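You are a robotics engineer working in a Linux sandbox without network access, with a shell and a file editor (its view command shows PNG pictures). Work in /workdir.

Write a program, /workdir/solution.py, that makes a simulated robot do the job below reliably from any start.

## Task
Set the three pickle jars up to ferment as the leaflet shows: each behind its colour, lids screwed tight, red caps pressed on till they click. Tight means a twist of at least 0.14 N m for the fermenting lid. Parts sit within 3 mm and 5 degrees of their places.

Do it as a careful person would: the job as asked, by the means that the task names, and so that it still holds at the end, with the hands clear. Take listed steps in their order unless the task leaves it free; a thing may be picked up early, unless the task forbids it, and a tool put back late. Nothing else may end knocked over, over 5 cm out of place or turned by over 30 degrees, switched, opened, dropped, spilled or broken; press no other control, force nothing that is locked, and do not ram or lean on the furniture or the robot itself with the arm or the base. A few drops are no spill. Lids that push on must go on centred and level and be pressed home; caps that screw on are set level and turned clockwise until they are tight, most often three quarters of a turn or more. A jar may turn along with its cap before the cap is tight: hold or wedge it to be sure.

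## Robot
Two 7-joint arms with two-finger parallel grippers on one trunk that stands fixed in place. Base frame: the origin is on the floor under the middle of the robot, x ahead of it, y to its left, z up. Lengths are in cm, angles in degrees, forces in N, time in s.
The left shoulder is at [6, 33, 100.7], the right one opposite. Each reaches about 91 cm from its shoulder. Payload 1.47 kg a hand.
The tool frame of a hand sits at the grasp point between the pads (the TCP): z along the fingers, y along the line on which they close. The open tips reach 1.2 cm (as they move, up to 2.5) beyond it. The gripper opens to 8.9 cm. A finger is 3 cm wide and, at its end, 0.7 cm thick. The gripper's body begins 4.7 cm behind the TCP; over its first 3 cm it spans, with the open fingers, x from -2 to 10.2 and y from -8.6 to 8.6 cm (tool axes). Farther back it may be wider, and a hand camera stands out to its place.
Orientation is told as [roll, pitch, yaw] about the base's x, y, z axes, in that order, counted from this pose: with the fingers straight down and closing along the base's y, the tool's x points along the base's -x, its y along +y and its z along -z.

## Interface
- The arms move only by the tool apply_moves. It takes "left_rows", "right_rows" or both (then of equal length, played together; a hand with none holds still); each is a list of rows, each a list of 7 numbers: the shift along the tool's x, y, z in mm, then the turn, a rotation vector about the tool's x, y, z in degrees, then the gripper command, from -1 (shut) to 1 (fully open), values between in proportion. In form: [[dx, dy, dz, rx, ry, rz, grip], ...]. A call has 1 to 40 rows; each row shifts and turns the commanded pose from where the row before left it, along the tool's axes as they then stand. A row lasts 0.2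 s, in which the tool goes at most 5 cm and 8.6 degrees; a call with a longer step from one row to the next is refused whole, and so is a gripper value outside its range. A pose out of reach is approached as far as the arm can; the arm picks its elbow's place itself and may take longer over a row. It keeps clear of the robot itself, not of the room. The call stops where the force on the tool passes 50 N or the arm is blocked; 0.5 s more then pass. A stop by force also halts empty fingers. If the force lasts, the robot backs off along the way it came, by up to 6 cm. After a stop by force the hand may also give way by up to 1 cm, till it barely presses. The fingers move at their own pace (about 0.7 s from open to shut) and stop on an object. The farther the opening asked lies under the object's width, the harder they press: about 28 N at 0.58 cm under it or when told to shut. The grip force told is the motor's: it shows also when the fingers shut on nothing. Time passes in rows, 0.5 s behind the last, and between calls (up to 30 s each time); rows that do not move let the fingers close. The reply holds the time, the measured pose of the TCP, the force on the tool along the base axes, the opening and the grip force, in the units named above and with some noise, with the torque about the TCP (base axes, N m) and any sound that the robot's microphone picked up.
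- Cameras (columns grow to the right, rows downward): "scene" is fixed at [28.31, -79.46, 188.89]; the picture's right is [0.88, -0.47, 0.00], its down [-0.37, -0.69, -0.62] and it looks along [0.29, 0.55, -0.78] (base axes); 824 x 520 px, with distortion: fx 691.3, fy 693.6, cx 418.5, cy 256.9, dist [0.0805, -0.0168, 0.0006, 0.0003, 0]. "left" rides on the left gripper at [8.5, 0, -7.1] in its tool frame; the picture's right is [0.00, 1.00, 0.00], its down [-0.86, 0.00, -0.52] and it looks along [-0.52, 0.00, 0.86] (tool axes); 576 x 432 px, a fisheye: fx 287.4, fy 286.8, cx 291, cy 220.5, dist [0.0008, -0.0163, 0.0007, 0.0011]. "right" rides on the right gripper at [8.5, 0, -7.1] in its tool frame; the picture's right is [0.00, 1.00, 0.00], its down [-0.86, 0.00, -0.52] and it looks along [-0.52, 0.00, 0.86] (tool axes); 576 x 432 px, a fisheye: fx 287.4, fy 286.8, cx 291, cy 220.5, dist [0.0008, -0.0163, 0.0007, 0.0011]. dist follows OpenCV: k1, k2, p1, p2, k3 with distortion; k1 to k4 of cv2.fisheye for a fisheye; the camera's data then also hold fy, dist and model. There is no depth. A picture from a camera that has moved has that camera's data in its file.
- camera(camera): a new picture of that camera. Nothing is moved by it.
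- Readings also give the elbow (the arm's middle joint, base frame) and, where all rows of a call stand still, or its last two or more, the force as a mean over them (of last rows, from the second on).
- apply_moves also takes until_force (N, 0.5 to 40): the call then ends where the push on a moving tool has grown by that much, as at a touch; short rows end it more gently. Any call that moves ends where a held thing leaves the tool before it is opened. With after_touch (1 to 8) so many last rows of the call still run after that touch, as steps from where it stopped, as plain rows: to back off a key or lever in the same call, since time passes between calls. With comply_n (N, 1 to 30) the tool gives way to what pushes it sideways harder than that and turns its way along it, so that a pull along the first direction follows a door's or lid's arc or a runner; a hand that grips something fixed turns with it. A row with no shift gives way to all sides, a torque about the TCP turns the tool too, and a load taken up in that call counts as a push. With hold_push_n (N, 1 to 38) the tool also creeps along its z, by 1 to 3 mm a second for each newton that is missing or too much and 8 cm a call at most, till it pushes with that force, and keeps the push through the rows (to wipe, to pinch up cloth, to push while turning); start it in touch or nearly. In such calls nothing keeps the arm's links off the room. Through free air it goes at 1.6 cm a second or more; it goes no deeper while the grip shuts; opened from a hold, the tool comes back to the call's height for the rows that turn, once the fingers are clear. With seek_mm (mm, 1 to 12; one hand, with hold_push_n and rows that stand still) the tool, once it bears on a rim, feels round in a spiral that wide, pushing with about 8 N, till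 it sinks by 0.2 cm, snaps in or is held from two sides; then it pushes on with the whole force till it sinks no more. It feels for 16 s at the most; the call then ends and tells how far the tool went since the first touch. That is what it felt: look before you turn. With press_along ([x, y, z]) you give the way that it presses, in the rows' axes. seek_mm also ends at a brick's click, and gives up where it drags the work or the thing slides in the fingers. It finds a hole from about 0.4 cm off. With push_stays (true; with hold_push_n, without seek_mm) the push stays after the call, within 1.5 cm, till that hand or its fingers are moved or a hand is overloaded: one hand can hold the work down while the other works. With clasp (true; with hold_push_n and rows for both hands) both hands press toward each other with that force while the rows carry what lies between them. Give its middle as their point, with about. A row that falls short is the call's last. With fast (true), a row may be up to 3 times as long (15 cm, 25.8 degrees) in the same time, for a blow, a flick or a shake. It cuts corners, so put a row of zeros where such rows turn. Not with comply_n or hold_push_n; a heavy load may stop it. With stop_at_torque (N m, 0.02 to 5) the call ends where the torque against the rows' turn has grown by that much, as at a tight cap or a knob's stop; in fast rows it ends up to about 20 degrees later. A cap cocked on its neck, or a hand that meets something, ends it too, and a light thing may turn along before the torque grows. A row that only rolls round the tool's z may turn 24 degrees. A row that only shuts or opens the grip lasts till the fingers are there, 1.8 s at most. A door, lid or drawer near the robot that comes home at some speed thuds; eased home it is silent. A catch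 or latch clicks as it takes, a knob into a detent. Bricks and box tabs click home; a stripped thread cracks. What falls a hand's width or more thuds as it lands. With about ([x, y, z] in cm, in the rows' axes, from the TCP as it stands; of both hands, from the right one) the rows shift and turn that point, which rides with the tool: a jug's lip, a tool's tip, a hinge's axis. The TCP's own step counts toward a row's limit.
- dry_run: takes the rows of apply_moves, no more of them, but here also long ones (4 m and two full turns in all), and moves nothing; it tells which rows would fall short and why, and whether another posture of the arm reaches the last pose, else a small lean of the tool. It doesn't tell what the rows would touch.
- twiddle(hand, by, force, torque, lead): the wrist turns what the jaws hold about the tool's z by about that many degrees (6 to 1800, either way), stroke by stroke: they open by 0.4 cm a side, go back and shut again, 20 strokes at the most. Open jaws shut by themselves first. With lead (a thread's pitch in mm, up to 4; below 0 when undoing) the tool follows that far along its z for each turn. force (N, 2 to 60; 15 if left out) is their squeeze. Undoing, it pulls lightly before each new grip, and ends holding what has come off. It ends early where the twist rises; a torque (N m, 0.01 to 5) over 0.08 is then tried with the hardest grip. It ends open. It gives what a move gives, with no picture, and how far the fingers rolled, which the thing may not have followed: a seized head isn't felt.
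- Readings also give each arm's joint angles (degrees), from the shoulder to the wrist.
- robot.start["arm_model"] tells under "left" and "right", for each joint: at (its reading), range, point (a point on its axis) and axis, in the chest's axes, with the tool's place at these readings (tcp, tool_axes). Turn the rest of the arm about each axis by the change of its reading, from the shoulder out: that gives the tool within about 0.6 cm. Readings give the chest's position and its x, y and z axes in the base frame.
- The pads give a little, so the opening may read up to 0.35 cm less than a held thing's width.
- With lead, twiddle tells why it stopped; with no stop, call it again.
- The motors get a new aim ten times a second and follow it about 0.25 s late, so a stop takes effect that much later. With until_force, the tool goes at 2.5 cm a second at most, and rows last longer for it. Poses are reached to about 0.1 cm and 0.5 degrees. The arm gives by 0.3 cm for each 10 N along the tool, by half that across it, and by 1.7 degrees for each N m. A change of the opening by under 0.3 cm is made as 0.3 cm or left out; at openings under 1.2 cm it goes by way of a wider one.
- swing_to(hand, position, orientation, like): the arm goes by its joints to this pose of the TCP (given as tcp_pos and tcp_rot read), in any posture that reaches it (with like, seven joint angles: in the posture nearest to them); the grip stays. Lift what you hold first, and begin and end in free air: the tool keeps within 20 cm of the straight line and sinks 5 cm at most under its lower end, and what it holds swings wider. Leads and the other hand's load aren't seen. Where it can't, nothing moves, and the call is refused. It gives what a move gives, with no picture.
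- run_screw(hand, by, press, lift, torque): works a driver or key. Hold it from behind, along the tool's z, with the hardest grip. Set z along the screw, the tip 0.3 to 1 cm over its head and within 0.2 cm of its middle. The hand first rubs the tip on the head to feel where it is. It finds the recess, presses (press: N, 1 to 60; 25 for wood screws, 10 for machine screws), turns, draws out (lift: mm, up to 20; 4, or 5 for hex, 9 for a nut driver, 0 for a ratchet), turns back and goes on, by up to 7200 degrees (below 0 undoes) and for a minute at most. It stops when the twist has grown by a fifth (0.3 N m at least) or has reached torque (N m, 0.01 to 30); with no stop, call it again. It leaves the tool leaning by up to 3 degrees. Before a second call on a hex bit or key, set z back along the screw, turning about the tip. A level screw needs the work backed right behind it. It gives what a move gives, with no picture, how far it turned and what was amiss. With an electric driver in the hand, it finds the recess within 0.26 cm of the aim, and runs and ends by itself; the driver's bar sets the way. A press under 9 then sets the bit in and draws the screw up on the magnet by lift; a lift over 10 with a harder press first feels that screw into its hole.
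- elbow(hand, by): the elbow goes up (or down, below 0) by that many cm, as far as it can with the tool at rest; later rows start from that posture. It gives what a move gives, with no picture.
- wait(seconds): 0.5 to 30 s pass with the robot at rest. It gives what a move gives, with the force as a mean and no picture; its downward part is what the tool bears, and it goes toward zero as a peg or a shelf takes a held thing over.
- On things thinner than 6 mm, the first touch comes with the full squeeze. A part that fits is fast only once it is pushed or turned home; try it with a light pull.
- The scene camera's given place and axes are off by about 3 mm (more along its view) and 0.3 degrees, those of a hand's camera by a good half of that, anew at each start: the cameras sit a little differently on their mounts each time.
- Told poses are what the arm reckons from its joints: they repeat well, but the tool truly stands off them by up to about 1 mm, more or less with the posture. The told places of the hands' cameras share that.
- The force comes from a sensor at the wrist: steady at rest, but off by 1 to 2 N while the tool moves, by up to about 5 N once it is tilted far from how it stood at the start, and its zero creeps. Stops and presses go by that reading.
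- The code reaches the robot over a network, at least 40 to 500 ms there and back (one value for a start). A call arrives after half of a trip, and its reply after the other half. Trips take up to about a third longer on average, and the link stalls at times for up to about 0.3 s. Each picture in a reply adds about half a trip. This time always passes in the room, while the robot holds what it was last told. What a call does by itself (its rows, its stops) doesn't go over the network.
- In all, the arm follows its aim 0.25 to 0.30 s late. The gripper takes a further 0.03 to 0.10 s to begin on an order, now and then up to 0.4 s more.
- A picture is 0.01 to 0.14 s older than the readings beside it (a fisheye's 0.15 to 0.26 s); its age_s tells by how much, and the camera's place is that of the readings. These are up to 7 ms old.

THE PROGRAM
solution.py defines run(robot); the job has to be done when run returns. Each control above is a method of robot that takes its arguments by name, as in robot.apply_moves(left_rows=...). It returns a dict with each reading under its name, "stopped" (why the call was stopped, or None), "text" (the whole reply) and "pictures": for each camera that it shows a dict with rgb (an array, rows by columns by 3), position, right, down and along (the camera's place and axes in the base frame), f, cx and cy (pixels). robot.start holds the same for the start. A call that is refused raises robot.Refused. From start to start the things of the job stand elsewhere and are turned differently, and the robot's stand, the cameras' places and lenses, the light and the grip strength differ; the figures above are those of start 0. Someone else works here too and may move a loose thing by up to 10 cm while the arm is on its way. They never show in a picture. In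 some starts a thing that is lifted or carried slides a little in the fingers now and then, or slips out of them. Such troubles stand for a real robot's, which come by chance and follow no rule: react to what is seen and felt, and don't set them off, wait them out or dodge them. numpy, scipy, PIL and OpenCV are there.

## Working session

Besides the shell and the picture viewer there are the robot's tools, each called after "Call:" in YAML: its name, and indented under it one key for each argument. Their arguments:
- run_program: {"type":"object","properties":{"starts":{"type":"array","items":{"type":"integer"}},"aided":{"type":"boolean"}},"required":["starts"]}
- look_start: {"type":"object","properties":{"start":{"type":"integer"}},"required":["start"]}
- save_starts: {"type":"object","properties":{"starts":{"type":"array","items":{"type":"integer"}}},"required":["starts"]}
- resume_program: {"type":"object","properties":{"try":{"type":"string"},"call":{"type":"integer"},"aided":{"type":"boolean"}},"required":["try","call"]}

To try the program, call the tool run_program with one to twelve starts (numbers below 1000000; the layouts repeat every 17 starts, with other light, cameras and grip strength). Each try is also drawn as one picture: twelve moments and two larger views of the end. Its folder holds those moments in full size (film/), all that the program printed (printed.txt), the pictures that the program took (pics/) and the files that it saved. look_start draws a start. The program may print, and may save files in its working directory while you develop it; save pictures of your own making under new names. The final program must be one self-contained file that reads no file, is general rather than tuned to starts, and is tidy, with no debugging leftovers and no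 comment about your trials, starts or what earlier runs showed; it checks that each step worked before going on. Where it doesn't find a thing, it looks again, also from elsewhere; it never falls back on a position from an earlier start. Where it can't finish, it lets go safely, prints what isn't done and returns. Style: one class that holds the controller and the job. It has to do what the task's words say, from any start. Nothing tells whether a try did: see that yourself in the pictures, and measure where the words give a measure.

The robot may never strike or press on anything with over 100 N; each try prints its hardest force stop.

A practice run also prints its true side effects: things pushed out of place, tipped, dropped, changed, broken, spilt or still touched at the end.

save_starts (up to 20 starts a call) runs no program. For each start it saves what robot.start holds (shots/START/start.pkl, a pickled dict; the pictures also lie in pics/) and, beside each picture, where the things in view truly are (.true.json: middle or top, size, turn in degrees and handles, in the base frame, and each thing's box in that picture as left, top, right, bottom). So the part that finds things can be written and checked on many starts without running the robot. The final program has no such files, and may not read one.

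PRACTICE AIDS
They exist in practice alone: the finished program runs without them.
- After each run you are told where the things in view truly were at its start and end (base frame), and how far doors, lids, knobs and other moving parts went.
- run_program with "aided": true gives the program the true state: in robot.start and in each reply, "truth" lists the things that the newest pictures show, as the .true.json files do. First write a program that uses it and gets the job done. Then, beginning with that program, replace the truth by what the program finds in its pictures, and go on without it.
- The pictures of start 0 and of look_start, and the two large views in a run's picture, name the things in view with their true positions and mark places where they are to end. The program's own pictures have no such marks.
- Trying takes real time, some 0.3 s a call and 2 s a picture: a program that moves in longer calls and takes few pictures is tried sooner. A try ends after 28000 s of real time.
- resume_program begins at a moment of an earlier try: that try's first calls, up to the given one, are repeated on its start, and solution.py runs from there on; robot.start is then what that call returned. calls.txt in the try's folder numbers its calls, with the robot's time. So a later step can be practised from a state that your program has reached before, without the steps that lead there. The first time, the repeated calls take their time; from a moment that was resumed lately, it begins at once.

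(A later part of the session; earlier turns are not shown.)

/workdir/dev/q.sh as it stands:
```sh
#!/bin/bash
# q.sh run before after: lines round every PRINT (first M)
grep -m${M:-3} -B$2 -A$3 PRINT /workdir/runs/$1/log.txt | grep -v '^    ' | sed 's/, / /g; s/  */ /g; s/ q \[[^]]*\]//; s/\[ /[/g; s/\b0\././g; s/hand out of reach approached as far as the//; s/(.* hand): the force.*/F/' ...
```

```bash
cd /workdir && cat dev/src/f_job.py
```

```text
# ---------------------------------------------------------------- the controller and the job

TABLE_HEIGHT = 74.0
SIDE = {"left": 1, "right": -1}
# Rows of places from which the cameras look at the table: x and the hand's tilt.
SURVEYS = (((82, 20), (58, 25)), ((90, 32), (68, 18), (50, 35)), ((76, 10), (62, 40)))
# Steps forward and aside from which a seat is looked at, and at which a part is tried in it.
VANTAGES = ((-3.5, 0), (-3, 2), (-3, -2), (0, 0), (2.5, 0), (0, 3), (0, -3), (-7, 0), (-4, 6), (-4, -6),
            (-5, 9), (-5, -9))
PECKS = ((0, 0), (0.25, 0), (-0.25, 0), (0, 0.22), (0, -0.22), (0.5, 0), (-0.5, 0))
# The share of an outline that is worth having in sight.
ENOUGH_IN_SIGHT = {"stand": 0.2, "jar": 0.7, "lid": 0.35, "airlock": 0.7}
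# Twists in N m at which a lid's stroke ends, and up to which it is then turned by small steps.
SNUG, TIGHT = 0.14, 0.27
THREAD_PITCH = 0.4
# How far off centre a float may hang at each check, and the angle by which its stack is first leaned.
FLOAT_PLAY, SWAY = np.linspace(0.22, 0.29, 13), 2.15
TRIES = 14
EASY_POSTURE = np.array([-22.0, 15.0, 0.0, 90.0, 0.0, 55.0, 0.0])
STILL = [0.0] * 6


class Fermenter:
    """Finds the parts with the hand cameras and stacks them on the stand, kind by kind."""

    def __init__(self, robot):
        self.robot, self.reply, self.models = robot, robot.start, robot.start["arm_model"]
        self.aims = {hand: self.pose(hand) for hand in SIDE}
        self.opening = dict.fromkeys(SIDE, OPEN)
        self.mount, self.gain = {}, {}
        self.parked = set()
        self.scene = None
        self.grip = None
        self.finished = set()
        self.turned = dict.fromkeys(COLOURS, 0.0)
        self.mishaps = {kind: [] for kind in ORDER}
        self.heard = ""

    # ------------------------------------------------------------ readings and plain moves

    def pose(self, hand):
        R = Rotation.from_euler("xyz", self.reply[hand + "_tcp_rot"], degrees=True).as_matrix()
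        return np.array(self.reply[hand + "_tcp_pos"]), R @ TOOL_DOWN

    def force(self, hand):
        return np.array(self.reply[hand + "_contact_force"])

    def joints(self, hand):
        return np.array(self.reply[hand + "_joint angles"])

    def rows_through(self, hand, poses, speed, spin):
        (p, R), rows = self.aims[hand], []
        for next_p, next_R in poses:
            turning = turn_vector(R.T @ next_R)
            count = int(max(np.linalg.norm(next_p - p) / speed, np.linalg.norm(turning) / spin)) + 1
            for _ in range(count):
                rows.append([*(10 * (next_p - p) @ R / count), *(turning / count)])
                R = R @ turn(turning / count)
            p = next_p
        return rows

    def play(self, hand, rows, **options):
        """Sends rows to one arm and tells why they were cut short, if they were."""
        grip = float(np.clip(2 * self.opening[hand] / OPEN - 1, -1, 1))
        rows = [[float(value) for value in row] + [grip] for row in rows]
        for first in range(0, len(rows), 40):
            self.reply = self.robot.apply_moves(**{hand + "_rows": rows[first:first + 40]}, **options)
            self.heard += str(self.reply.get("heard", ""))
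            if self.reply["stopped"]:
                break
        return self.reply["stopped"]

    def move(self, hand, poses, speed=2.5, spin=8.0, settle=0, **options):
        """Moves through poses, at most so many cm and degrees in a row."""
        self.parked.discard(hand)
        stopped = self.play(hand, self.rows_through(hand, poses, speed, spin) + [STILL] * settle, **options)
        self.aims[hand] = self.pose(hand) if stopped or self.fell_short() else poses[-1]
        return stopped

    def fell_short(self):
        return any("out of reach" in key for key in self.reply)

    def shift(self, hand, by, **options):
        p, R = self.aims[hand]
        return self.move(hand, [(p + by, R)], **options)

    def jaws(self, hand, opening):
        self.opening[hand] = min(opening, OPEN)
        self.play(hand, [STILL])
        return self.reply[hand + "_width"]

    def travel(self, hand, p, R):
        """Brings a hand to a pose in free air, if need be from a fresh posture; the other keeps out of the way."""
        self.rest(but=hand)
        for _ in range(2):
            self.fly(hand, p, R)
            if self.is_off(hand, p, R, 0.2) and not self.is_off(hand, p, R, 2.0):
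                self.aims[hand] = self.pose(hand)
                self.move(hand, [(p, R)], speed=1.0, settle=1)
            if not self.is_off(hand, p, R, 0.5):
                return
            self.park(hand)
        raise RuntimeError(f"the {hand} hand fell short of its goal")

    def style(self, hand):
        if not self.grip or self.grip.hand != hand:
            return EMPTY
        return WITH_JAR if self.grip.held.kind == "jar" else LOADED

    def hand_cloud(self, hand):
        """Points on the hand and its load, in the tool frame."""
        load = [] if self.style(hand) is EMPTY else solids(self.grip.held)
        return np.vstack([hand_points(round(self.reply[hand + "_width"], 1)), *load])

    def fly(self, hand, p, R):
        """Goes toward a pose, keeping the hand and its load over everything; with a jar, slowly and by feel."""
        maps = obstacles(self.scene) if self.scene else np.full((*GRID, len(MARGINS)), TABLE_HEIGHT + 15)
        poses = route(hand, self.aims[hand], (p, R), self.hand_cloud(hand), maps, self.style(hand))
        if self.style(hand) is WITH_JAR:
            stopped = self.move(hand, poses, settle=1, until_force=3.0)
        else:
            stopped = self.move(hand, poses[:1] + poses[::2] + poses[-2:], settle=1)
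        if stopped:
            raise RuntimeError(f"the {hand} hand was stopped on its way: {stopped}")
        if np.linalg.norm(self.force(hand)) > 10:
            self.shift(hand, 3 * Z)
            raise RuntimeError(f"the {hand} hand touched something on its way")

    def is_off(self, hand, p, R, within):
        now_p, now_R = self.pose(hand)
        return np.linalg.norm(now_p - p) > within or np.linalg.norm(turn_vector(now_R.T @ R)) > 4 * within

    def trim(self, hand, point, goal, within=0.04):
        """Nudges the hand sideways till a point of the tool frame is plumb over a goal."""
        for _ in range(4):
            p, R = self.pose(hand)
            miss = (goal - p - R @ point) * [1, 1, 0]
            if np.linalg.norm(miss) < within:
                break
            self.play(hand, [[*(7 * miss @ R), 0, 0, 0], STILL])

    def swing(self, hand, p, R, like=EASY_POSTURE):
        """Takes an arm by its joints to a pose, in a given posture; tells whether there was a way."""
        angles = Rotation.from_matrix(R @ TOOL_DOWN).as_euler("xyz", degrees=True).tolist()
        try:
            self.reply = self.robot.swing_to(hand=hand, position=p.tolist(), orientation=angles, like=like.tolist())
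        except self.robot.Refused:
            return False
        self.aims[hand] = self.pose(hand)
        return True

    def raised(self, hand, joints):
        """Joint angles with the shoulder and the elbow lifted till the hand is high over the table."""
        def lowest(angles):
            p, R = tool_at(self.models[hand], self.reply, angles)
            return p[2] + (self.hand_cloud(hand) @ R[2]).min()

        for _ in range(40):
            if lowest(joints) < TABLE_HEIGHT + 30:
                joints = max((joints + step * np.eye(7)[k] for step, k in product((2, -2), (1, 3))), key=lowest)
        return joints

    def swing_by_stops(self, hand, p, R):
        """Swings into the easy posture; where there is no way at once, by stops on the way."""
        for share in (0.25, 0.33, 0.5, 0.5):
            if self.swing(hand, p, R):
                return
            joints = self.raised(hand, (1 - share) * self.joints(hand) + share * EASY_POSTURE)
            self.swing(hand, *tool_at(self.models[hand], self.reply, joints), joints)
        raise RuntimeError(f"the {hand} arm does not get to its resting place")

    def park(self, hand, high_up=False):
        """Brings an arm to its resting place, and there into an easy posture; a jar stays upright."""
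        p, R = np.array([61.0, 56.0 * SIDE[hand], 104.0]), aim(22 * SIDE[hand], 10)
        if self.style(hand) is WITH_JAR:
            now = self.aims[hand][1]
            R = turn((heading(R[:, 1]) - heading(now[:, 1])) * Z) @ now
            self.fly(hand, p, R)
            if not self.is_flipped(hand):
                self.swing(hand, p, R)
        else:
            if not high_up:
                self.fly(hand, p, aim(22 * SIDE[hand], 60) if self.is_flipped(hand) else R)
            self.swing_by_stops(hand, p, R)
        self.parked.add(hand)

    def is_flipped(self, hand):
        """Whether the forearm is turned over or the wrist is bent back."""
        return abs(self.joints(hand)[4]) > 90 or self.joints(hand)[5] < 0

    def rest(self, but=None):
        for hand in set(SIDE) - {but} - self.parked:
            self.park(hand)

    def unwind(self):
        """Parks an arm that has wound itself up."""
        for hand in set(SIDE) - self.parked:
            if abs(self.joints(hand)[2]) > 40 or self.is_flipped(hand):
                self.park(hand)

    # ------------------------------------------------------------ looking

    def snapshot(self, hand):
        picture = self.robot.camera(camera=hand)["pictures"][hand]
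        return picture, *self.pose(hand), self.reply[hand + "_width"]

    def look(self, hand):
        return make_view(*self.snapshot(hand), self.mount[hand], self.gain[hand])

    def sweep(self, rows):
        """Pictures of the whole table; the first sweep also calibrates the cameras."""
        views = []
        height = 110.0 if self.scene and max(self.scene.built.values()) > 2 else 106.0
        for hand, columns in (("right", [-40, -22, -4]), ("left", [50, 32, 14])):
            shots = []
            for x, tilt in rows:
                for y in columns:
                    p, R = np.array([x, y, height]) - aim(0, tilt) @ CAMERA, aim(0, tilt)
                    while posture(hand, p, R)[0] > LONGEST_STRETCH - 1:
                        p -= X
                    self.travel(hand, p, R)
                    if self.opening[hand] < OPEN:
                        self.jaws(hand, OPEN)
                    shots.append(self.snapshot(hand))
                columns.reverse()
            if hand not in self.mount:
                raw = [make_view(*shot, np.zeros(6), 1.0) for shot in shots]
                self.mount[hand], self.gain[hand] = mount_error(raw), white_balance(raw)
            views += [make_view(*shot, self.mount[hand], self.gain[hand]) for shot in shots]
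        return views

    def look_at_stand(self, offset, tilt, hand=None):
        """A view from a place in the stand's frame, by the hand that is at work unless one is named."""
        stand = self.scene.stand
        hand = hand or min(SIDE, key=lambda hand: hand in self.parked)
        R = aim(heading(stand.p - SHOULDER[hand]), tilt)
        self.travel(hand, stand.p + stand.R @ offset - R @ CAMERA, R)
        self.jaws(hand, OPEN)
        return self.look(hand)

    def survey(self, least):
        """Finds everything anew, by at least so many sweeps and by more while something is missing."""
        built = self.scene.built if self.scene else dict.fromkeys(COLOURS, 0)
        views = [self.look_at_stand(40 * Z, 25)] if self.scene else []
        for count, rows in enumerate(SURVEYS, 1):
            views += self.sweep(rows)
            scene = read_scene(views, built) if count >= least else None
            if scene:
                self.scene = scene
                found = len(scene.loose) + sum(scene.built.values())
                doubts = count == 1 and not all(getattr(part, "sure", True) for part in scene.loose)
                if found == len(ORDER) * len(COLOURS) and not doubts:
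                    break
        if not scene:
            raise RuntimeError("the stand is not to be seen")
        if not all(scene.built[colour] or colour in [part.colour for part in scene.loose] for colour in COLOURS):
            raise RuntimeError("a jar is not to be seen")

    def confirm(self, part, views, least):
        """Measures a loose part where it was last seen; the newest view has to show it."""
        seen = fit_resting(part, views, rise=0.06)
        if agreement(seen, views[-1:]) < least or not right_colour(seen, views):
            raise RuntimeError(f"the {part.kind} is not where it was")
        part.p, part.R = seen.p, seen.R

    def still_holds(self):
        return self.reply[self.grip.hand + "_width"] > 2 * RADIUS[self.grip.held.kind] - 0.55

    def look_with_load(self, views, lead=0.1):
        """Adds a view to some others, and measures in them how the held part sits in the fingers."""
        if not self.still_holds():
            raise RuntimeError(f"the {self.grip.held.kind} has slipped")
        views.append(self.look(self.grip.hand))
        self.grip.held = fit_held(self.grip.as_taken, views, lead)

    def past_load(self, view):
        held = self.grip.held
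        return without(view, [moved(held, view.p + view.R @ held.p, view.R @ held.R)])

    def load(self):
        """The held part in the base frame."""
        (p, R), held = self.pose(self.grip.hand), self.grip.held
        return moved(held, p + R @ held.p, R @ held.R)

    # ------------------------------------------------------------ taking and setting down

    def close_on(self, hand, kind):
        """Shuts the fingers on a part; they open again if they do not stop at its width."""
        width, before = 2 * RADIUS[kind], self.opening[hand]
        if abs(self.jaws(hand, width - 0.9) - width + 0.1) > 0.4:
            self.jaws(hand, before)
            raise RuntimeError(f"the fingers did not close on the {kind}")

    def pick(self, grasp):
        hand, part, width = grasp.hand, grasp.part, 2 * RADIUS[grasp.part.kind]
        p, R = grasp_pose(grasp)
        rise = min(np.vstack(solids(part))[:, 2].max() + 1.5 - (p + hand_points(width) @ R.T)[:, 2].min(), 7.0)
        self.travel(hand, p + rise * Z, R)
        self.jaws(hand, width + grasp.room)
        views = [self.look(hand)]
        self.confirm(part, views, 0.8 * LEAST_SCORE)
        p, R = grasp_pose(grasp)
        if self.move(hand, [(p + (rise - 1) * Z, R), (p, R)], speed=0.5, settle=1, until_force=6):
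            raise RuntimeError(f"something is in the way of the fingers at the {part.kind}")
        views.append(self.look(hand))
        self.confirm(part, views, 0.45 * LEAST_SCORE)
        self.trim(hand, 0 * Z, grasp_pose(grasp)[0], within=0.1)
        tare = self.force(hand)[2]
        self.close_on(hand, part.kind)
        p, R = self.pose(hand)
        held = moved(part, turn(grasp.skew * Z) @ (part.p - p) @ R * [1, 0, 1], grasp.held.R)
        self.grip = Record(hand=hand, part=part, held=held, as_taken=held, view=views[-1], tare=tare,
< truncated lines 314-341 >
...(self, place):
        """Lowers the held part onto the free place under it and lets go."""
        slack = 1.2 if self.grip.held.score > LEAST_SCORE else 3.5
        if all(self.lower(place.p[2] - 0.4, force) > slack for force in (2.0, 3.5)):
            self.shift(self.grip.hand, Z)
            self.scene.fixed.append(moved(self.grip.part, place.p, place.R))
            raise RuntimeError("something is in the way at the free place")
        part = self.let_go()
        self.scene.loose.append(changed(part, p=np.r_[part.p[:2], place.p[2]], R=place.R, settled=True))

    def set_down(self, place):
        """Carries the held part to a free place and leaves it there."""
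        over = place.p + (0.9 if self.grip.held.kind == "jar" else 3.8) * Z
        self.carry(over, place.R)
        self.look_with_load([], lead=0.15)
        self.carry(over, place.R)
        self.land(place)

    def put_away(self):
        """Frees a hand. A jar goes back, or onto the nearest level ground if it has slid or cannot get back."""
        grip = self.grip
        if not self.still_holds():
            return self.let_go()
        self.look_with_load([], lead=0.15)
        if grip.held.kind == "jar":
            stranded = grip.turned_back or np.linalg.norm(grip.held.p - grip.as_taken.p) > 0.8
            place, grip.turned_back = nearest_rest(self.scene, grip, self.load() if stranded else grip.part), True
            if np.linalg.norm((place.p - self.load().p)[:2]) < 0.3:
                return self.land(place)
            self.lift(0.6)
        else:
            self.lift(1.5)
            self.unwind()
            place = move_to_free_place(self.scene, grip.part, [grip], anywhere=True) or grip.part
        return self.set_down(place)

    # ------------------------------------------------------------ seating the parts

    def measure_top(self, colour, views):
        """The part that bears the next one at a colour, or the empty pocket, as the views show it."""
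        count, top = self.scene.built[colour], bearer(self.scene, colour)
        jars = [seat(self.scene, other, "jar") for other in COLOURS if other != colour and self.scene.built[other]]
        views = [without(self.past_load(view), jars if count < 2 else []) for view in views]
        if count and not is_shown(top, views):
            return top
        seen = fit_widely(top, views)
        if seen.score < 0.6 * LEAST_SCORE:
            raise RuntimeError(f"the {top.kind} is not where it was")
        if count:
            return seen
        self.scene.stand = seen
        return seat(self.scene, colour, "jar")

    def vantage(self, p, R, target):
        """A small, free step from a pose of the tool after which the camera sees a target past the load."""
        hand, view, maps = self.grip.hand, self.past_load(self.grip.view), obstacles(self.scene)
        forward, steps = unit(np.cross(Z, R[:, 1])), []
        for (ahead, aside), up in product(VANTAGES, (0.0, 2.5) if target.kind == "stand" else (1.5, 4.0)):
            step = ahead * forward + aside * R[:, 1]
            step += max(depths(maps, p + step + self.hand_cloud(hand) @ R.T)[0] + 0.7, up) * Z
            edges = np.vstack(list(outline(target, (p + step + R @ CAMERA - target.p) @ target.R).values()))
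            local = (target.p + edges[:, 0] @ target.R.T - p - step) @ R
            excess = max(posture(hand, p + step, R)[0] - LONGEST_STRETCH, 0)
            seen = min(visible(view, view.p + local @ view.R.T).mean(), ENOUGH_IN_SIGHT[target.kind])
            steps.append((0.02 * step[2] + 0.007 * len(steps) + excess - seen, step))
        return min(steps, key=lambda pair: pair[0])[1]

    def line_up(self, move, lead):
        """The place just over its seat for the held part, going by what the hand's camera shows of both."""
        kind, views = self.grip.held.kind, []
        over = seat(self.scene, move.colour, kind, TOUCH).p + Z
        for offset in (self.vantage(*tool_pose(self.grip.held, over, move.R), bearer(self.scene, move.colour)), 0 * Z):
            self.carry(over + offset, move.R)
            self.look_with_load(views, lead)
            top = self.measure_top(move.colour, views)
            over[:2] = top.p[:2]
            if kind == "jar":
                move.R = top.R
        if self.grip.held.score < 0.15:
            raise RuntimeError(f"the {kind} has shifted in the fingers")
        return over - 0.3 * Z

    def insert(self, move):
        """Lowers the held part into its seat, trying a little to each side if it bears on a rim."""
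        hand, kind = self.grip.hand, self.grip.held.kind
        beyond = 0.0 if kind == "float" else 0.4
        for lead, pecks in ((0.1, PECKS[:1]), (0.04, PECKS), (0.04, PECKS)):
            over = self.line_up(move, lead)
            goal, sideways = seat(self.scene, move.colour, kind, RELEASE).p[2], self.aims[hand][1][:, 1]
            for forward, aside in pecks:
                spot = over + forward * np.cross(Z, sideways) + aside * sideways
                self.move(hand, [tool_pose(self.grip.held, spot, move.R)], speed=0.3, settle=1)
                self.trim(hand, self.grip.held.p, spot)
                if any(self.lower(goal - beyond, force) < beyond + 0.6 for force in (3.0, 5.0)):
                    return
                self.shift(hand, (over[2] - self.load().p[2]) * Z, speed=0.5)
        raise RuntimeError(f"the {kind} does not go into its seat")

    def press(self, hand, most, click=False):
        """Pushes straight down, by steps, up to a force or a click, and then eases off."""
        self.play(hand, [STILL] * 2)
        (start, R), rest, self.heard = self.pose(hand), self.force(hand), ""
        for _ in range(16):
            push, p = self.force(hand) - rest, self.pose(hand)[0]
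            if push[2] > most - 1 or (click and self.clicked()) or p[2] < start[2] - 1.0:
                break
            aside = (0.5 * (start - p) + 0.04 * push) * [1, 1, 0]
            if self.shift(hand, aside - min(0.4, (most - push[2]) / 12) * Z, speed=0.2, settle=2):
                break
        self.move(hand, [(np.r_[start[:2], self.pose(hand)[0][2]], R)], speed=0.3, settle=1)
        return self.clicked()

    def clicked(self):
        return "snap" in self.heard or "click" in self.heard

    def seat_part(self, move):
        hand, kind = self.grip.hand, self.grip.held.kind
        self.insert(move)
        self.finished.discard((move.colour, kind))
        if kind == "lid":
            self.turned[move.colour] = 0.0
        if kind == "airlock":
            self.press(hand, 8)
        if kind == "cap" and self.press(hand, 26, click=True):
            self.finished.add((move.colour, "cap"))
        self.heard = ""
        self.let_go()
        self.scene.built[move.colour] += 1
        seen = fit_widely(seat(self.scene, move.colour, kind, RELEASE if kind == "lid" else SEAT), [self.look(hand)])
        if seen.score < 0.6 * LEAST_SCORE or "thud" in self.heard:
            raise RuntimeError(f"the {kind} does not show in its seat")
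        if kind == "jar" and label_contrast(seen, [self.look_at_stand((0, -14, 26), 53)], []) < LABEL_CONTRAST:
            raise RuntimeError("the jar's label does not show in front")

    def twist(self, hand, axis):
        """The torque on the resting hand about the upright line through a point."""
        lever = (self.pose(hand)[0] - axis) / 100
        return self.reply[hand + "_ft_torque"][2] + np.cross(lever, self.force(hand))[2]

    def turn_tight(self, hand, axis, rest, room):
        """Turns the gripped lid on by small steps; tells whether it came to bear the tight twist."""
        (p, R), angle = self.aims[hand], 0.0
        while angle < room:
            angle += np.clip(25 * (TIGHT - self.twist(hand, axis) + rest) - 2, 1.0, 3.0)
            self.move(hand, [(axis + turn(-angle * Z) @ (p - axis), turn(-angle * Z) @ R)], settle=5)
            if self.twist(hand, axis) - rest > TIGHT:
                return True
        return False

    def tighten(self, colour):
        """Screws a lid down in strokes till the twist shows that it is tight."""
        lid = seat(self.scene, colour, "lid", RELEASE)
        stroke = best_stroke(self.scene, colour, set(SIDE) - self.parked)
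        hand, width, first = stroke.hand, 2 * RADIUS["lid"], stroke.spins[0]

        def at(spin, rise=0.0):
            sunk = THREAD_PITCH * min(self.turned[colour] + first - spin, 360) / 360
            return tool_pose(stroke.held, lid.p + (rise - sunk) * Z, turn(spin * Z))

        self.travel(hand, *at(first, 4.0))
        self.jaws(hand, width + JAW_ROOM)
        views = []
        for rise in (3.0, 0.0):
            views.append(self.look(hand))
            seen = fit_resting(lid, views, rise=0.3)
            if agreement(seen, views[-1:]) < LEAST_SCORE:
                raise RuntimeError("the lid is not on its jar")
            lid.p[:2] = seen.p[:2]
            if self.move(hand, [at(first, rise), at(first)], speed=0.5, settle=1, until_force=6):
                raise RuntimeError("something is in the way of the fingers at the lid")
        for _ in range(int(1000 / (first - stroke.spins[-1]))):
            self.move(hand, [at(first)], settle=6)
            rest, before = self.twist(hand, lid.p), self.pose(hand)[1]
            self.close_on(hand, "lid")
            snug = self.move(hand, [at(spin, -0.1) for spin in stroke.spins[:-1]], spin=5.1, stop_at_torque=SNUG)
            angle = (30 - turn_vector(self.pose(hand)[1] @ before.T)[2]) % 360 - 30
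            tight = snug and self.turn_tight(hand, lid.p, rest, min(first - stroke.spins[-1] - angle, 30))
            self.jaws(hand, width + JAW_ROOM)
            if tight:
                self.finished.add((colour, "lid"))
                self.shift(hand, 4 * Z)
                return
            self.move(hand, [at(spin) for spin in stroke.spins[::-1] if first - spin < angle + 5])
            self.turned[colour] += angle
        raise RuntimeError("the lid does not get tight")

    def press_cap(self, colour):
        """Presses a cap home with the tips of the shut fingers."""
        cap = seat(self.scene, colour, "cap")
        hand, tip, R = best_press(self.scene, colour)
        self.travel(hand, cap.p + (HEIGHT["cap"] + 3) * Z - tip, R)
        self.jaws(hand, OPEN)
        cap = fit_widely(cap, [self.look(hand)])
        if cap.score < LEAST_SCORE:
            raise RuntimeError("the cap is not on its airlock")
        self.jaws(hand, 0.0)
        top = cap.p + HEIGHT["cap"] * Z - tip
        self.move(hand, [(top + Z, R), (top - 0.5 * Z, R)], speed=0.3, until_force=3)
        clicked = self.press(hand, 40, click=True)
        self.shift(hand, 3 * Z)
        if not clicked:
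            raise RuntimeError("the cap did not click")
        self.finished.add((colour, "cap"))

    def sway(self, colour, toward, by):
        """Leans a stack a little by its cap and lets it settle back, which shifts its float the other way."""
        cap = seat(self.scene, colour, "cap")
        options = grasps(cap, seat_maps(self.scene, cap, colour), pads_along=toward)
        if not options:
            return
        self.pick(options[0])
        edge = seat(self.scene, colour, "jar").p + 2.3 * toward
        (p, R), leaning = self.aims[self.grip.hand], turn(by * np.cross(Z, toward))
        self.move(self.grip.hand, [(edge + leaning @ (p - edge), leaning @ R)], speed=0.2, settle=3)
        self.let_go()

    # ------------------------------------------------------------ the job

    def undone(self):
        """What is left to do, in the leaflet's order: a colour, a kind and whether it is in place."""
        return [(colour, kind, self.scene.built[colour] > rank) for rank, kind in enumerate(ORDER)
                for colour in COLOURS if self.scene.built[colour] <= rank
                or (kind in ("lid", "cap") and (colour, kind) not in self.finished)]

    def step(self):
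        self.unwind()
        tasks = self.undone()
        kind = tasks[0][1]
        for colour, other, in_place in tasks:
            if other == kind and in_place:
                return self.tighten(colour) if kind == "lid" else self.press_cap(colour)
        for part in self.scene.loose:
            part.mishaps = self.mishaps[part.kind]
        move = next_move(self.scene, kind)
        if not move:
            raise RuntimeError(f"there is no way to bring the next {kind} to its seat")
        try:
            self.pick(move.grasp)
            if not self.lift(0.9):
                raise RuntimeError(f"the {move.grasp.part.kind} did not come up")
            return self.seat_part(move) if move.colour else self.set_down(move)
        except RuntimeError:
            move.grasp.part.mishaps.append((move.grasp.hand, move.grasp.lean))
            raise

    def free_hands(self):
        """Sets down what is still held and takes the hands away, high over whatever may have moved."""
        if self.grip:
            self.put_away()
        if self.scene:
            self.scene.floor = np.maximum(self.scene.floor, np.float32(self.scene.table + 11))
        self.rest()

    def inspect(self):
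        """Checks the finished stacks from two sides and centres their floats; tells where that failed."""
        angles, last = dict.fromkeys(COLOURS, SWAY), dict.fromkeys(COLOURS, 0 * Z)
        for play in FLOAT_PLAY:
            views = [self.look_at_stand((-13 * SIDE[hand], -15, 28), 60, hand) for hand in SIDE]
            offsets = {colour: float_offset(self.scene, colour, views) for colour in COLOURS}
            astray = [colour for colour in COLOURS if np.linalg.norm(offsets[colour]) > play]
            self.rest()
            if not astray or play == FLOAT_PLAY[-1]:
                return astray
            for colour in astray:
                angles[colour] = min(angles[colour] + 0.15 * np.sign(offsets[colour] @ last[colour]), 1.25 * SWAY)
                last[colour] = unit(offsets[colour])
                self.sway(colour, last[colour], angles[colour])

    def run(self):
        for hand in SIDE:
            self.park(hand, high_up=True)
        for attempt in range(TRIES + 1):
            try:
                self.free_hands()
                if attempt < TRIES:
                    self.survey(1 if attempt < 2 else 2)
                    while self.undone():
                        self.step()
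                    astray = " and ".join(self.inspect())
                    return print(f"Not done: float off centre at {astray}" if astray else "All three jars are set up.")
            except (RuntimeError, self.robot.Refused) as trouble:
                print("Trouble:", trouble)
        left = self.undone() if self.scene else [(colour, "jar", False) for colour in COLOURS]
        print("Not done:", ", ".join(f"{kind} at {colour} not {'fast' if there else 'in place'}"
                                     for colour, kind, there in left))


def run(robot):
    Fermenter(robot).run()
```

```bash
cd /workdir && sed -n 310,345p dev/src/f_job.py; dev/q.sh 032_start250 14 3
```

```text
        self.close_on(hand, part.kind)
        p, R = self.pose(hand)
        held = moved(part, turn(grasp.skew * Z) @ (part.p - p) @ R * [1, 0, 1], grasp.held.R)
        self.grip = Record(hand=hand, part=part, held=held, as_taken=held, view=views[-1], tare=tare,
                           cost=0.0, skew=0, turned_back=False)
        self.scene.loose = others(self.scene, part)

    def lift(self, by):
        """Raises the hand a little; the opening, and for a jar the weight, tell whether its part came along."""
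        self.shift(self.grip.hand, by * Z, speed=0.5, settle=2)
        weight = self.grip.tare - self.force(self.grip.hand)[2]
        return self.still_holds() and (self.grip.held.kind != "jar" or weight > 1.8)

    def carry(self, p, R):
        self.travel(self.grip.hand, *tool_pose(self.grip.held, p, R))

    def lower(self, z, force):
        """Lowers the held part to a height or till it bears; tells how far over that height it is."""
        speed = 0.06 if self.grip.held.kind == "cap" else 0.2
        self.shift(self.grip.hand, (z - self.load().p[2]) * Z, speed=speed, until_force=force)
        return self.load().p[2] - z

    def let_go(self):
        """Opens the fingers and lifts them off the part."""
        hand, part, self.grip = self.grip.hand, self.load(), None
        width = self.jaws(hand, 2 * RADIUS[part.kind] + JAW_ROOM)
        p, R = self.pose(hand)
        tips = p + np.vstack(finger_pieces(width)) @ R.T
        self.shift(hand, (np.vstack(solids(part))[:, 2].max() + 1.5 - tips[:, 2].min()) * Z, speed=1.0, settle=1)
        return part

    def land(self, place):
        """Lowers the held part onto the free place under it and lets go."""
        slack = 1.2 if self.grip.held.score > LEAST_SCORE else 3.5
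        if all(self.lower(place.p[2] - 0.4, force) > slack for force in (2.0, 3.5)):
            self.shift(self.grip.hand, Z)
 .454 t938 ap l2 [69.5 -2.3 94.78] [.4 61.9 150.4] F [1.1 .8 -.2] T [-.09 .06 -.16] w 3.32 
 .455 t939 ap l2 [69.6 -2.33 94.77] [.4 61.9 150.4] F [1.0 .8 .0] T [-.07 .07 -.16] w 3.32 
 .456 t940 ap l2 [69.59 -2.33 94.76] [.4 61.9 150.4] F [1.2 .8 .0] T [-.07 .09 -.18] w 3.32 
 .457 t942 ap l15 until=3.0 [69.58 -2.38 94.01] [.5 61.9 150.4] F [.8 .6 .8] T [-.11 .06 -.16] w 3.32 in row 7 F
 lower 2.09 foot [69.85 -2.57 86.09]
 .458 t944 ap l11 until=5.0 [69.58 -2.38 94.01] [.4 61.9 150.4] F [.8 .7 1.1] T [-.08 .04 -.14] w 3.32 in row 4 F
 lower 2.09 foot [69.85 -2.57 86.09]
 .459 t945 ap l2 [69.54 -2.37 94.82] [.4 61.9 150.4] F [.9 .9 -.4] T [-.1 .03 -.17] w 3.32 
 .460 t947 ap l5 [68.68 -1.88 94.79] [-.5 61.7 149.6] F [.9 .8 -.3] T [-.1 .04 -.16] w 3.32 
 .461 t949 ap l15 until=3.0 [68.67 -1.88 94.06] [-.5 61.7 149.5] F [1.0 .5 .4] T [-.09 .02 -.13] w 3.32 in row 7 F
 lower 2.14 foot [68.95 -2. 86.14]
 .462 t950 ap l11 until=5.0 [68.67 -1.88 94.06] [-.5 61.7 149.5] F [.8 .4 .8] T [-.06 .04 -.1] w 3.32 in row 4 F
 lower 2.14 foot [68.95 -2. 86.14]
 .463 t952 ap l2 [68.64 -1.89 94.78] [-.5 61.7 149.6] F [.6 .8 .0] T [-.08 .06 -.15] w 3.32 
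PRINT Trouble: the airlock does not go into its seat
 fit_held #464 airlock [68.94 -2.05 91.53] sc .58 tilt .2 slid [.22 . .72] 6.2
 .465 t954 ap l6 [68.65 -1.9 96.31] [-.5 61.7 149.6] F [1.0 1.0 -.4] T [-.11 .04 -.19] w 3.32 
 .466 t962 ap l36 [60.94 56.04 103.86] [.2 60.0 -157.8] F [1.5 .3 -.2] T [-.05 .1 .02] w 3.32 
--
 .545 t1144 ap r4 [55.91 -2.97 78.35] [16.2 -8.2 142.7] F [.2 -.2 -.8] T [.03 .03 .0] w 3.49 
SET_DOWN [60.35 1.93 75.68]
 .546 t1153 ap r39 [55.47 9.32 81.32] [16.3 -7.8 -62.1] F [.4 -.1 -.3] T [.01 .02 -.01] w 3.49 
 fit_held #547 airlock [58.06 5.92 79.5 ] sc .12 tilt 90.1 slid [. . .] .0
 .548 t1156 ap r6 [55.46 9.33 81.32] [16.3 -7.8 -62.1] F [.3 .0 -.5] T [.01 .0 -.02] w 3.49 
 .549 t1161 ap r22 until=2.0 [55.48 9.41 77.54] [16.3 -7.8 -62.1] F [.3 .3 .1] T [-.04 -.01 -.02] w 3.49 in row 22 F
 lower .45 foot [60.43 1.94 75.73]
 .550 t1162 ap r1 [55.47 9.4 77.53] [16.3 -7.8 -62.1] F [.5 .3 -.4] T [-.05 .03 -.03] w 4.28 
 .551 t1164 ap r6 [55.47 9.44 82.15] [16.4 -7.8 -62.1] F [.5 .3 -.7] T [-.05 .02 -.02] w 4.28 
STEP after call 551
PICK airlock [58.08 6.01 75.68] right lean 72 cost 1.4
 .552 t1166 ap r8 [56.59 8.61 81.61] [.0 -18.0 -59.9] F [.4 .1 -.4] T [-.04 .03 -.02] w 4.28 
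 .553 t1167 ap r1 [56.59 8.61 81.62] [.1 -18.0 -59.9] F [.3 .2 -.3] T [-.05 .01 -.01] w 4.28 
 fit_resting #554 airlock [57.8 5.94 75.67] sc .07 tilt 90.0 moved [-.73 -.3 -. ]
PRINT Trouble: the airlock is not where it was
 .555 t1175 ap r34 [61.1 -55.92 103.94] [.2 9.8 158.2] F [.3 .4 -.6] T [-.06 .0 -.01] w 4.28 
 .556 t1176 sw r0 [61. -56.01 104.06] [.2 9.9 158.2] F [.3 .3 -.9] T [-.05 -.01 -.01] w 4.28 
 .557 t1182 ap l26 [64.27 7.93 104.1 ] [.3 25.2 156.9] F [1.1 .0 .7] T [-.01 .19 -.05] w 8.84 
--
 .807 t1720 ap l16 [56.35 19.23 91.04] [-.5 60.1 156.0] F [.7 .5 .7] T [-.05 .14 -.1] w 4.91 
 .808 t1721 ap l1 [56.36 19.24 91.04] [-.5 60.1 156.0] F [.7 .5 .6] T [-.05 .12 -.09] w 8.87 
 .810 t1729 ap l36 [61.18 55.97 104.02] [.1 60.2 -158.0] F [1.0 .2 .3] T [-.07 .11 .01] w 8.87 
 .811 t1732 sw l0 [61.01 56.02 103.97] [.0 10.2 -158.2] F [.4 -.4 .3] T [.01 .07 .0] w 8.87 
 .812 t1738 ap r27 [54.48 -4.92 91.04] [.0 59.9 -147.9] F [.5 .2 -.3] T [-.03 -.06 -.07] w 4.85 
 .813 t1739 ap r1 [54.5 -4.92 91.14] [.0 59.9 -147.9] F [.5 .4 -.6] T [-.03 -.09 -.1] w 8.84 
 fw #814 cap [70.73 14.01 93.42] sc .71 tilt .0 moved [.28 -.17 -. ]
 fw #814 cap [70.62 14.37 93.43] sc .81 tilt .0 moved [.17 .19 . ]
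 fw #814 cap [70.04 5.76 93.42] sc .76 tilt .0 moved [.12 -.23 -.01]
 fw #814 cap [70.08 6.04 93.43] sc .80 tilt .0 moved [.16 .05 . ]
 fw #814 cap [69.57 -2.62 93.42] sc .78 tilt .0 moved [.17 -.42 -. ]
 fw #814 cap [69.62 -2.25 93.44] sc .49 tilt .0 moved [.22 -.05 .01]
 .815 t1746 ap r27 [61.03 -55.9 103.99] [-.2 60.0 157.9] F [.7 .7 -.4] T [-.14 -.07 -.18] w 8.84 
 .816 t1750 sw r0 [60.95 -56.07 104. ] [.2 10.0 157.9] F [.2 -.4 -.2] T [.1 -.02 .0] w 8.84 
PRINT All three jars are set up.
END cpu 116.820382382
```

```bash
cd /workdir && cat dev/src/a_geo.py dev/src/b_vis.py
```

```text
"""Sets three pickle jars up to ferment: jars into the stand, then lids, airlocks, floats and caps.

Lengths are in cm, angles in degrees, forces in N. A pose is a position p with a matrix R whose
columns are the frame's axes. A part's frame sits in the middle of its foot with z along its axis.
"""
from functools import lru_cache
from itertools import permutations, product
from types import SimpleNamespace as Record

import cv2
import numpy as np
from scipy.spatial.transform import Rotation

X, Y, Z = np.eye(3)
TOOL_DOWN = np.diag([-1.0, 1.0, -1.0])
OPEN = 8.89
CAMERA = np.array([8.5, 0.0, -7.1])

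# Half width and height of each kind of part.
RADIUS = {"jar": 2.9, "lid": 2.9, "airlock": 1.7, "float": 1.1, "cap": 2.0}
HEIGHT = {"jar": 10.0, "lid": 2.7, "airlock": 9.4, "float": 3.6, "cap": 1.5, "stand": 3.4, "rack": 2.0,
          "mat": 1.0, "leaflet": 0.0}
ROUND = ("lid", "airlock", "float", "cap")
COLOURS = ("purple", "orange", "green")
POCKET_PITCH, POCKET_BACK = 8.2, 1.22


# ---------------------------------------------------------------- geometry

def unit(v):
    return v / (np.linalg.norm(v, axis=-1, keepdims=True) + 1e-12)


def turn(vector):
    """The matrix of a rotation vector given in degrees."""
    return cv2.Rodrigues(np.radians(np.asarray(vector, float)))[0]


def turn_vector(R):
    return Rotation.from_matrix(R).as_rotvec(degrees=True)


def heading(v):
    return np.degrees(np.arctan2(v[1], v[0]))


def wrap(angle, period=360.0):
    return (angle + period / 2) % period - period / 2


def angle_between(a, b):
    return np.degrees(np.arccos(np.clip(unit(a) @ unit(b), -1, 1)))


def aim(azimuth, tilt):
    """Tool axes with the fingers tilted from straight down toward an azimuth, the camera on top."""
    return turn(azimuth * Z) @ turn(-tilt * Y) @ np.diag([1.0, -1.0, -1.0])


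def middle(part):
    return part.p + part.R[:, 2] * HEIGHT[part.kind] / 2


def changed(record, **fields):
    return Record(**{**vars(record), **fields})


def moved(part, p, R):
    return changed(part, p=p, R=R)


def is_lying(part):
    return abs(part.R[2, 2]) < 0.5


def finger_reach(width):
    """How far the finger tips stand beyond the TCP at an opening."""
    return np.sqrt(5.5 ** 2 - (3.546 - (OPEN - width) / 2) ** 2) - 3.004


def box_points(xs, ys, zs, step=np.inf):
    """Points on the faces of a box, at most one step apart."""
    axes = [np.linspace(a, b, 2 + int(abs(b - a) / step)) for a, b in (xs, ys, zs)]
    grid = np.stack(np.meshgrid(*axes, indexing="ij"), -1)
    inner = np.zeros(grid.shape[:3], bool)
    inner[1:-1, 1:-1, 1:-1] = True
    return grid[~inner]


def finger_pieces(width, step=np.inf):
    """Convex pieces of both fingers as points in the tool frame."""
    h, t = width / 2, finger_reach(width)
    knuckle = np.array([0, 5.05 + 0.41 * width, -3.55 - 0.25 * width - 0.0115 * width ** 2])
    pivot, bend = np.array([0, h + 1.05, t - 4.5]), np.array([0, h + 2.3, t - 5.9])
    joint = box_points((-1.35, 1.35), (-0.55, 0.55), (-0.55, 0.55), step)
    pieces = [box_points((-1.5, 1.5), (h, h + 0.7), (t - 3.8, t - 0.25), step),
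              box_points((-1.25, 1.25), (h, h + 0.7), (t - 0.25, t), step),
              box_points((-0.8, 0.8), (h + 0.2, h + 1.25), (t - 4.5, t - 0.85), step),
              np.vstack([joint + p for p in np.linspace(pivot, bend, 3)]),
              np.vstack([joint * [0.5, 1, 1] + p for p in np.linspace(bend, knuckle - 0.55 * Y, 3)])]
    return pieces + [piece * [1, -1, 1] for piece in pieces]


# ---------------------------------------------------------------- pictures

# Each filter is a mix of R, G and B that is bright on one kind of surface and dark on the table.
FILTERS = {"green": (-0.5, 1.0, -0.6), "purple": (0.5, -1.0, 0.6), "orange": (0.6, -0.75, -0.1),
           "red": (0.6, -0.7, -0.3), "light": (0.2, 0.2, 0.0), "warm": (0.4, 0.0, -0.4)}
# Filters for colourless things mix a pixel's least and greatest channel with a level.
GREYNESS = {"pale": (0.6, -0.25, 0.0), "glassy": (0.9, -0.56, 120.0), "murky": (-1.0, 0.55, 160.0)}
WOOD = np.array([1.25, 1.0, 0.62])
# Pixels by which the bright side of an edge spreads.
BLOOM = 0.4


def project(view, points):
    q = (points - view.pos) @ view.axes.T
    r = np.hypot(q[..., 0], q[..., 1]) + 1e-9
    t = np.arctan2(r, q[..., 2])
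    scale = t * np.polyval([*view.dist[::-1], 1.0], t * t) / r
    return q[..., :2] * scale[..., None] * view.focal + view.centre


def sample(image, pixels):
    grid = pixels.astype(np.float32)
    if grid.ndim == 2:
        return sample(image, grid[None])[0]
    return cv2.remap(image, grid, None, cv2.INTER_LINEAR, borderMode=cv2.BORDER_CONSTANT)


def make_view(picture, p, R, width, mount, gain):
    """A hand camera's picture with its corrected place and with masks of what the hand hides."""
    axes = np.array([picture[name] for name in ("right", "down", "along")], float)
    view = Record(rgb=picture["rgb"].astype(np.float32) * np.float32(gain), filtered={},
                  pos=picture["position"] + mount[:3] @ axes, axes=turn(mount[3:]).T @ axes,
                  focal=np.array([picture["f"], picture["fy"]]), dist=np.array(picture["dist"]),
                  centre=np.array([picture["cx"], picture["cy"]]), p=p, R=R, width=width)
    rows, columns = np.indices(view.rgb.shape[:2])
    body = project(view, p + R @ [3.1, 0.0, -4.6])[1] - 12
    view.open = np.float32((np.hypot(columns - view.centre[0], rows - view.centre[1]) < 1.03 * view.focal[0])
                           & (rows > 2) & (rows < body) & (columns > 2) & (columns < columns.max() - 2))
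    view.clear = view.open * gaps(view, [p + piece @ R.T for piece in finger_pieces(width)])
    return view


def gaps(view, pieces):
    """A mask of the pixels that some convex pieces leave free."""
    mask = np.ones_like(view.open)
    for points in pieces:
        hull = cv2.convexHull(np.round(project(view, points)).astype(np.int32))
        cv2.polylines(cv2.fillConvexPoly(mask, hull, 0), [hull], True, 0, 7)
    return mask


def without(view, parts):
    """A view in which some parts are masked out."""
    mask = gaps(view, [piece for part in parts for piece in solids(part)])
    return changed(view, open=view.open * mask, clear=view.clear * mask)


def visible(view, points):
    """Which points are in the picture and not hidden; the fingers hide nothing that is between them."""
    pixels, between = project(view, points), np.abs((points - view.p) @ view.R[:, 1]) < view.width / 2 - 0.1
    return np.where(between, sample(view.open, pixels), sample(view.clear, pixels)) > 0.99


def filtered(view, name):
    if name not in view.filtered:
        if name in GREYNESS:
            channels, (least, most, level) = cv2.split(view.rgb), GREYNESS[name]
            image = least * np.min(channels, 0) + most * np.max(channels, 0) + level
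        elif name == "dark line":
            grey = cv2.GaussianBlur(view.rgb.mean(2), (0, 0), 0.5) + 20
            image = 200 * (0.96 - grey / cv2.morphologyEx(grey, cv2.MORPH_CLOSE, np.ones((5, 5))))
        else:
            image = view.rgb @ np.float32(FILTERS[name])
        view.filtered[name] = np.maximum(cv2.GaussianBlur(image, (0, 0), 0.8), 0)
    return view.filtered[name]


def white_balance(views):
    """Gains that give the table's wood, the commonest warm bright colour, its usual hue."""
    pixels = np.vstack([view.rgb[::4, ::4][view.clear[::4, ::4] > 0] for view in views]) + 1
    warmth = (pixels[:, 0] - pixels[:, 2]) * (pixels.max(1) < 250)
    pixels = pixels[warmth > np.percentile(warmth, 60)]
    return WOOD / np.median(pixels / pixels[:, 1:2], axis=0)


def edge_normals(view, points, along, outward):
    pixels = project(view, points)
    normals = unit((project(view, points + 0.02 * along) - pixels)[:, ::-1] * [1, -1])
    side = np.sum((project(view, points + 0.02 * outward) - pixels) * normals, 1)
    return pixels, normals * np.where(side < 0, -1, 1)[:, None]


def find_edges(image, pixels, normals, reach):
    """Along each normal, the offset at which the image falls off, and how clean that edge is (0 to 1)."""
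    offsets = np.arange(-reach - 1.5, reach + 1.6, 0.5)
    line = pixels[:, None] + normals[:, None] * offsets[:, None]
    aside = normals[:, None, ::-1] * [1, -1]
    left, right = sample(image, line - aside), sample(image, line + aside)
    profile = (left + right + sample(image, line)) / 3
    fall, cross = (profile[:, :-4] - profile[:, 4:]) / 2, (left - right)[:, 2:-2] / 2
    offsets = offsets[2:-2]
    peak = (fall[:, 1:-1] >= fall[:, :-2]) & (fall[:, 1:-1] > fall[:, 2:])
    merit = np.sqrt(np.maximum(fall - np.abs(cross), 0)) * np.exp(-0.5 * (offsets / reach) ** 2)
    rows, best = np.arange(len(pixels)), 1 + np.argmax(merit[:, 1:-1] * peak, 1)
    a, b, c = (fall[rows, best + i] for i in (-1, 0, 1))
    quality = np.clip((b - 0.3) / (np.hypot(b, 2 * cross[rows, best]) + 1.0), 0, 1) * peak[rows, best - 1]
    return offsets[best] + np.clip(0.25 * (c - a) / (2 * b - a - c + 1e-6), -0.5, 0.5), quality


def pixel_gradient(view, points, normals):
    """How many pixels along its normal each point moves for a cm along each base axis."""
    steps = project(view, points[:, None] + 0.01 * np.eye(3)) - project(view, points)[:, None]
    return np.einsum("nij,nj->ni", steps, normals) / 0.01


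def line_edge(a, b, outward, count):
    a, b = np.asarray(a, float), np.asarray(b, float)
    share = (np.arange(count)[:, None] + 0.5) / count
    return np.stack(np.broadcast_arrays(a + share * (b - a), unit(b - a), np.asarray(outward, float)), 1)


def mount_error(views):
    """Shift and turn of a hand camera off its told place, from the outline of the open fingers."""
    view, h = views[0], OPEN / 2 + 0.04
    image = -cv2.GaussianBlur(np.mean([v.rgb.mean(2) for v in views], 0), (0, 0), 0.7)
    edges = np.vstack([line_edge((1.0, h, 1.12), (-1.0, h, 1.12), -Y, 14),
                       line_edge((-1.46, h, 0.6), (-1.46, h, -2.0), -Y, 18),
                       line_edge((1.5, h + 0.72, 0.7), (1.5, h + 0.72, -0.5), Y, 14),
                       line_edge((1.45, h + 0.3, 1.12), (1.45, h + 0.6, 1.12), X + Z, 8)])
    edges = np.vstack([edges, edges * [1, -1, 1]]) @ view.R.T
    points, error = view.p + edges[:, 0], np.zeros(7)
    prior = np.diag(np.array([0.2, 0.2, 0.3, 0.1, 0.1, 0.15, 1.0]) ** -2.0)
    for reach in (12, 8, 4, 3, 2, 2):
        trial = changed(view, pos=view.pos + error[:3] @ view.axes, axes=turn(error[3:6]).T @ view.axes)
        pixels, normals = edge_normals(trial, points, edges[:, 1], edges[:, 2])
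        offset, quality = find_edges(image, pixels, normals, reach)
        slope = -pixel_gradient(trial, points, normals)
        J = np.c_[slope @ view.axes.T, np.radians(np.cross(points - trial.pos, slope)) @ view.axes.T,
                  np.ones(len(points))]
        offset -= error[6]
        weighted = J.T * quality / (1 + (3 * offset / reach) ** 2)
        error += np.linalg.solve(weighted @ J + prior, weighted @ offset - prior @ error)
    return error[:6]
```

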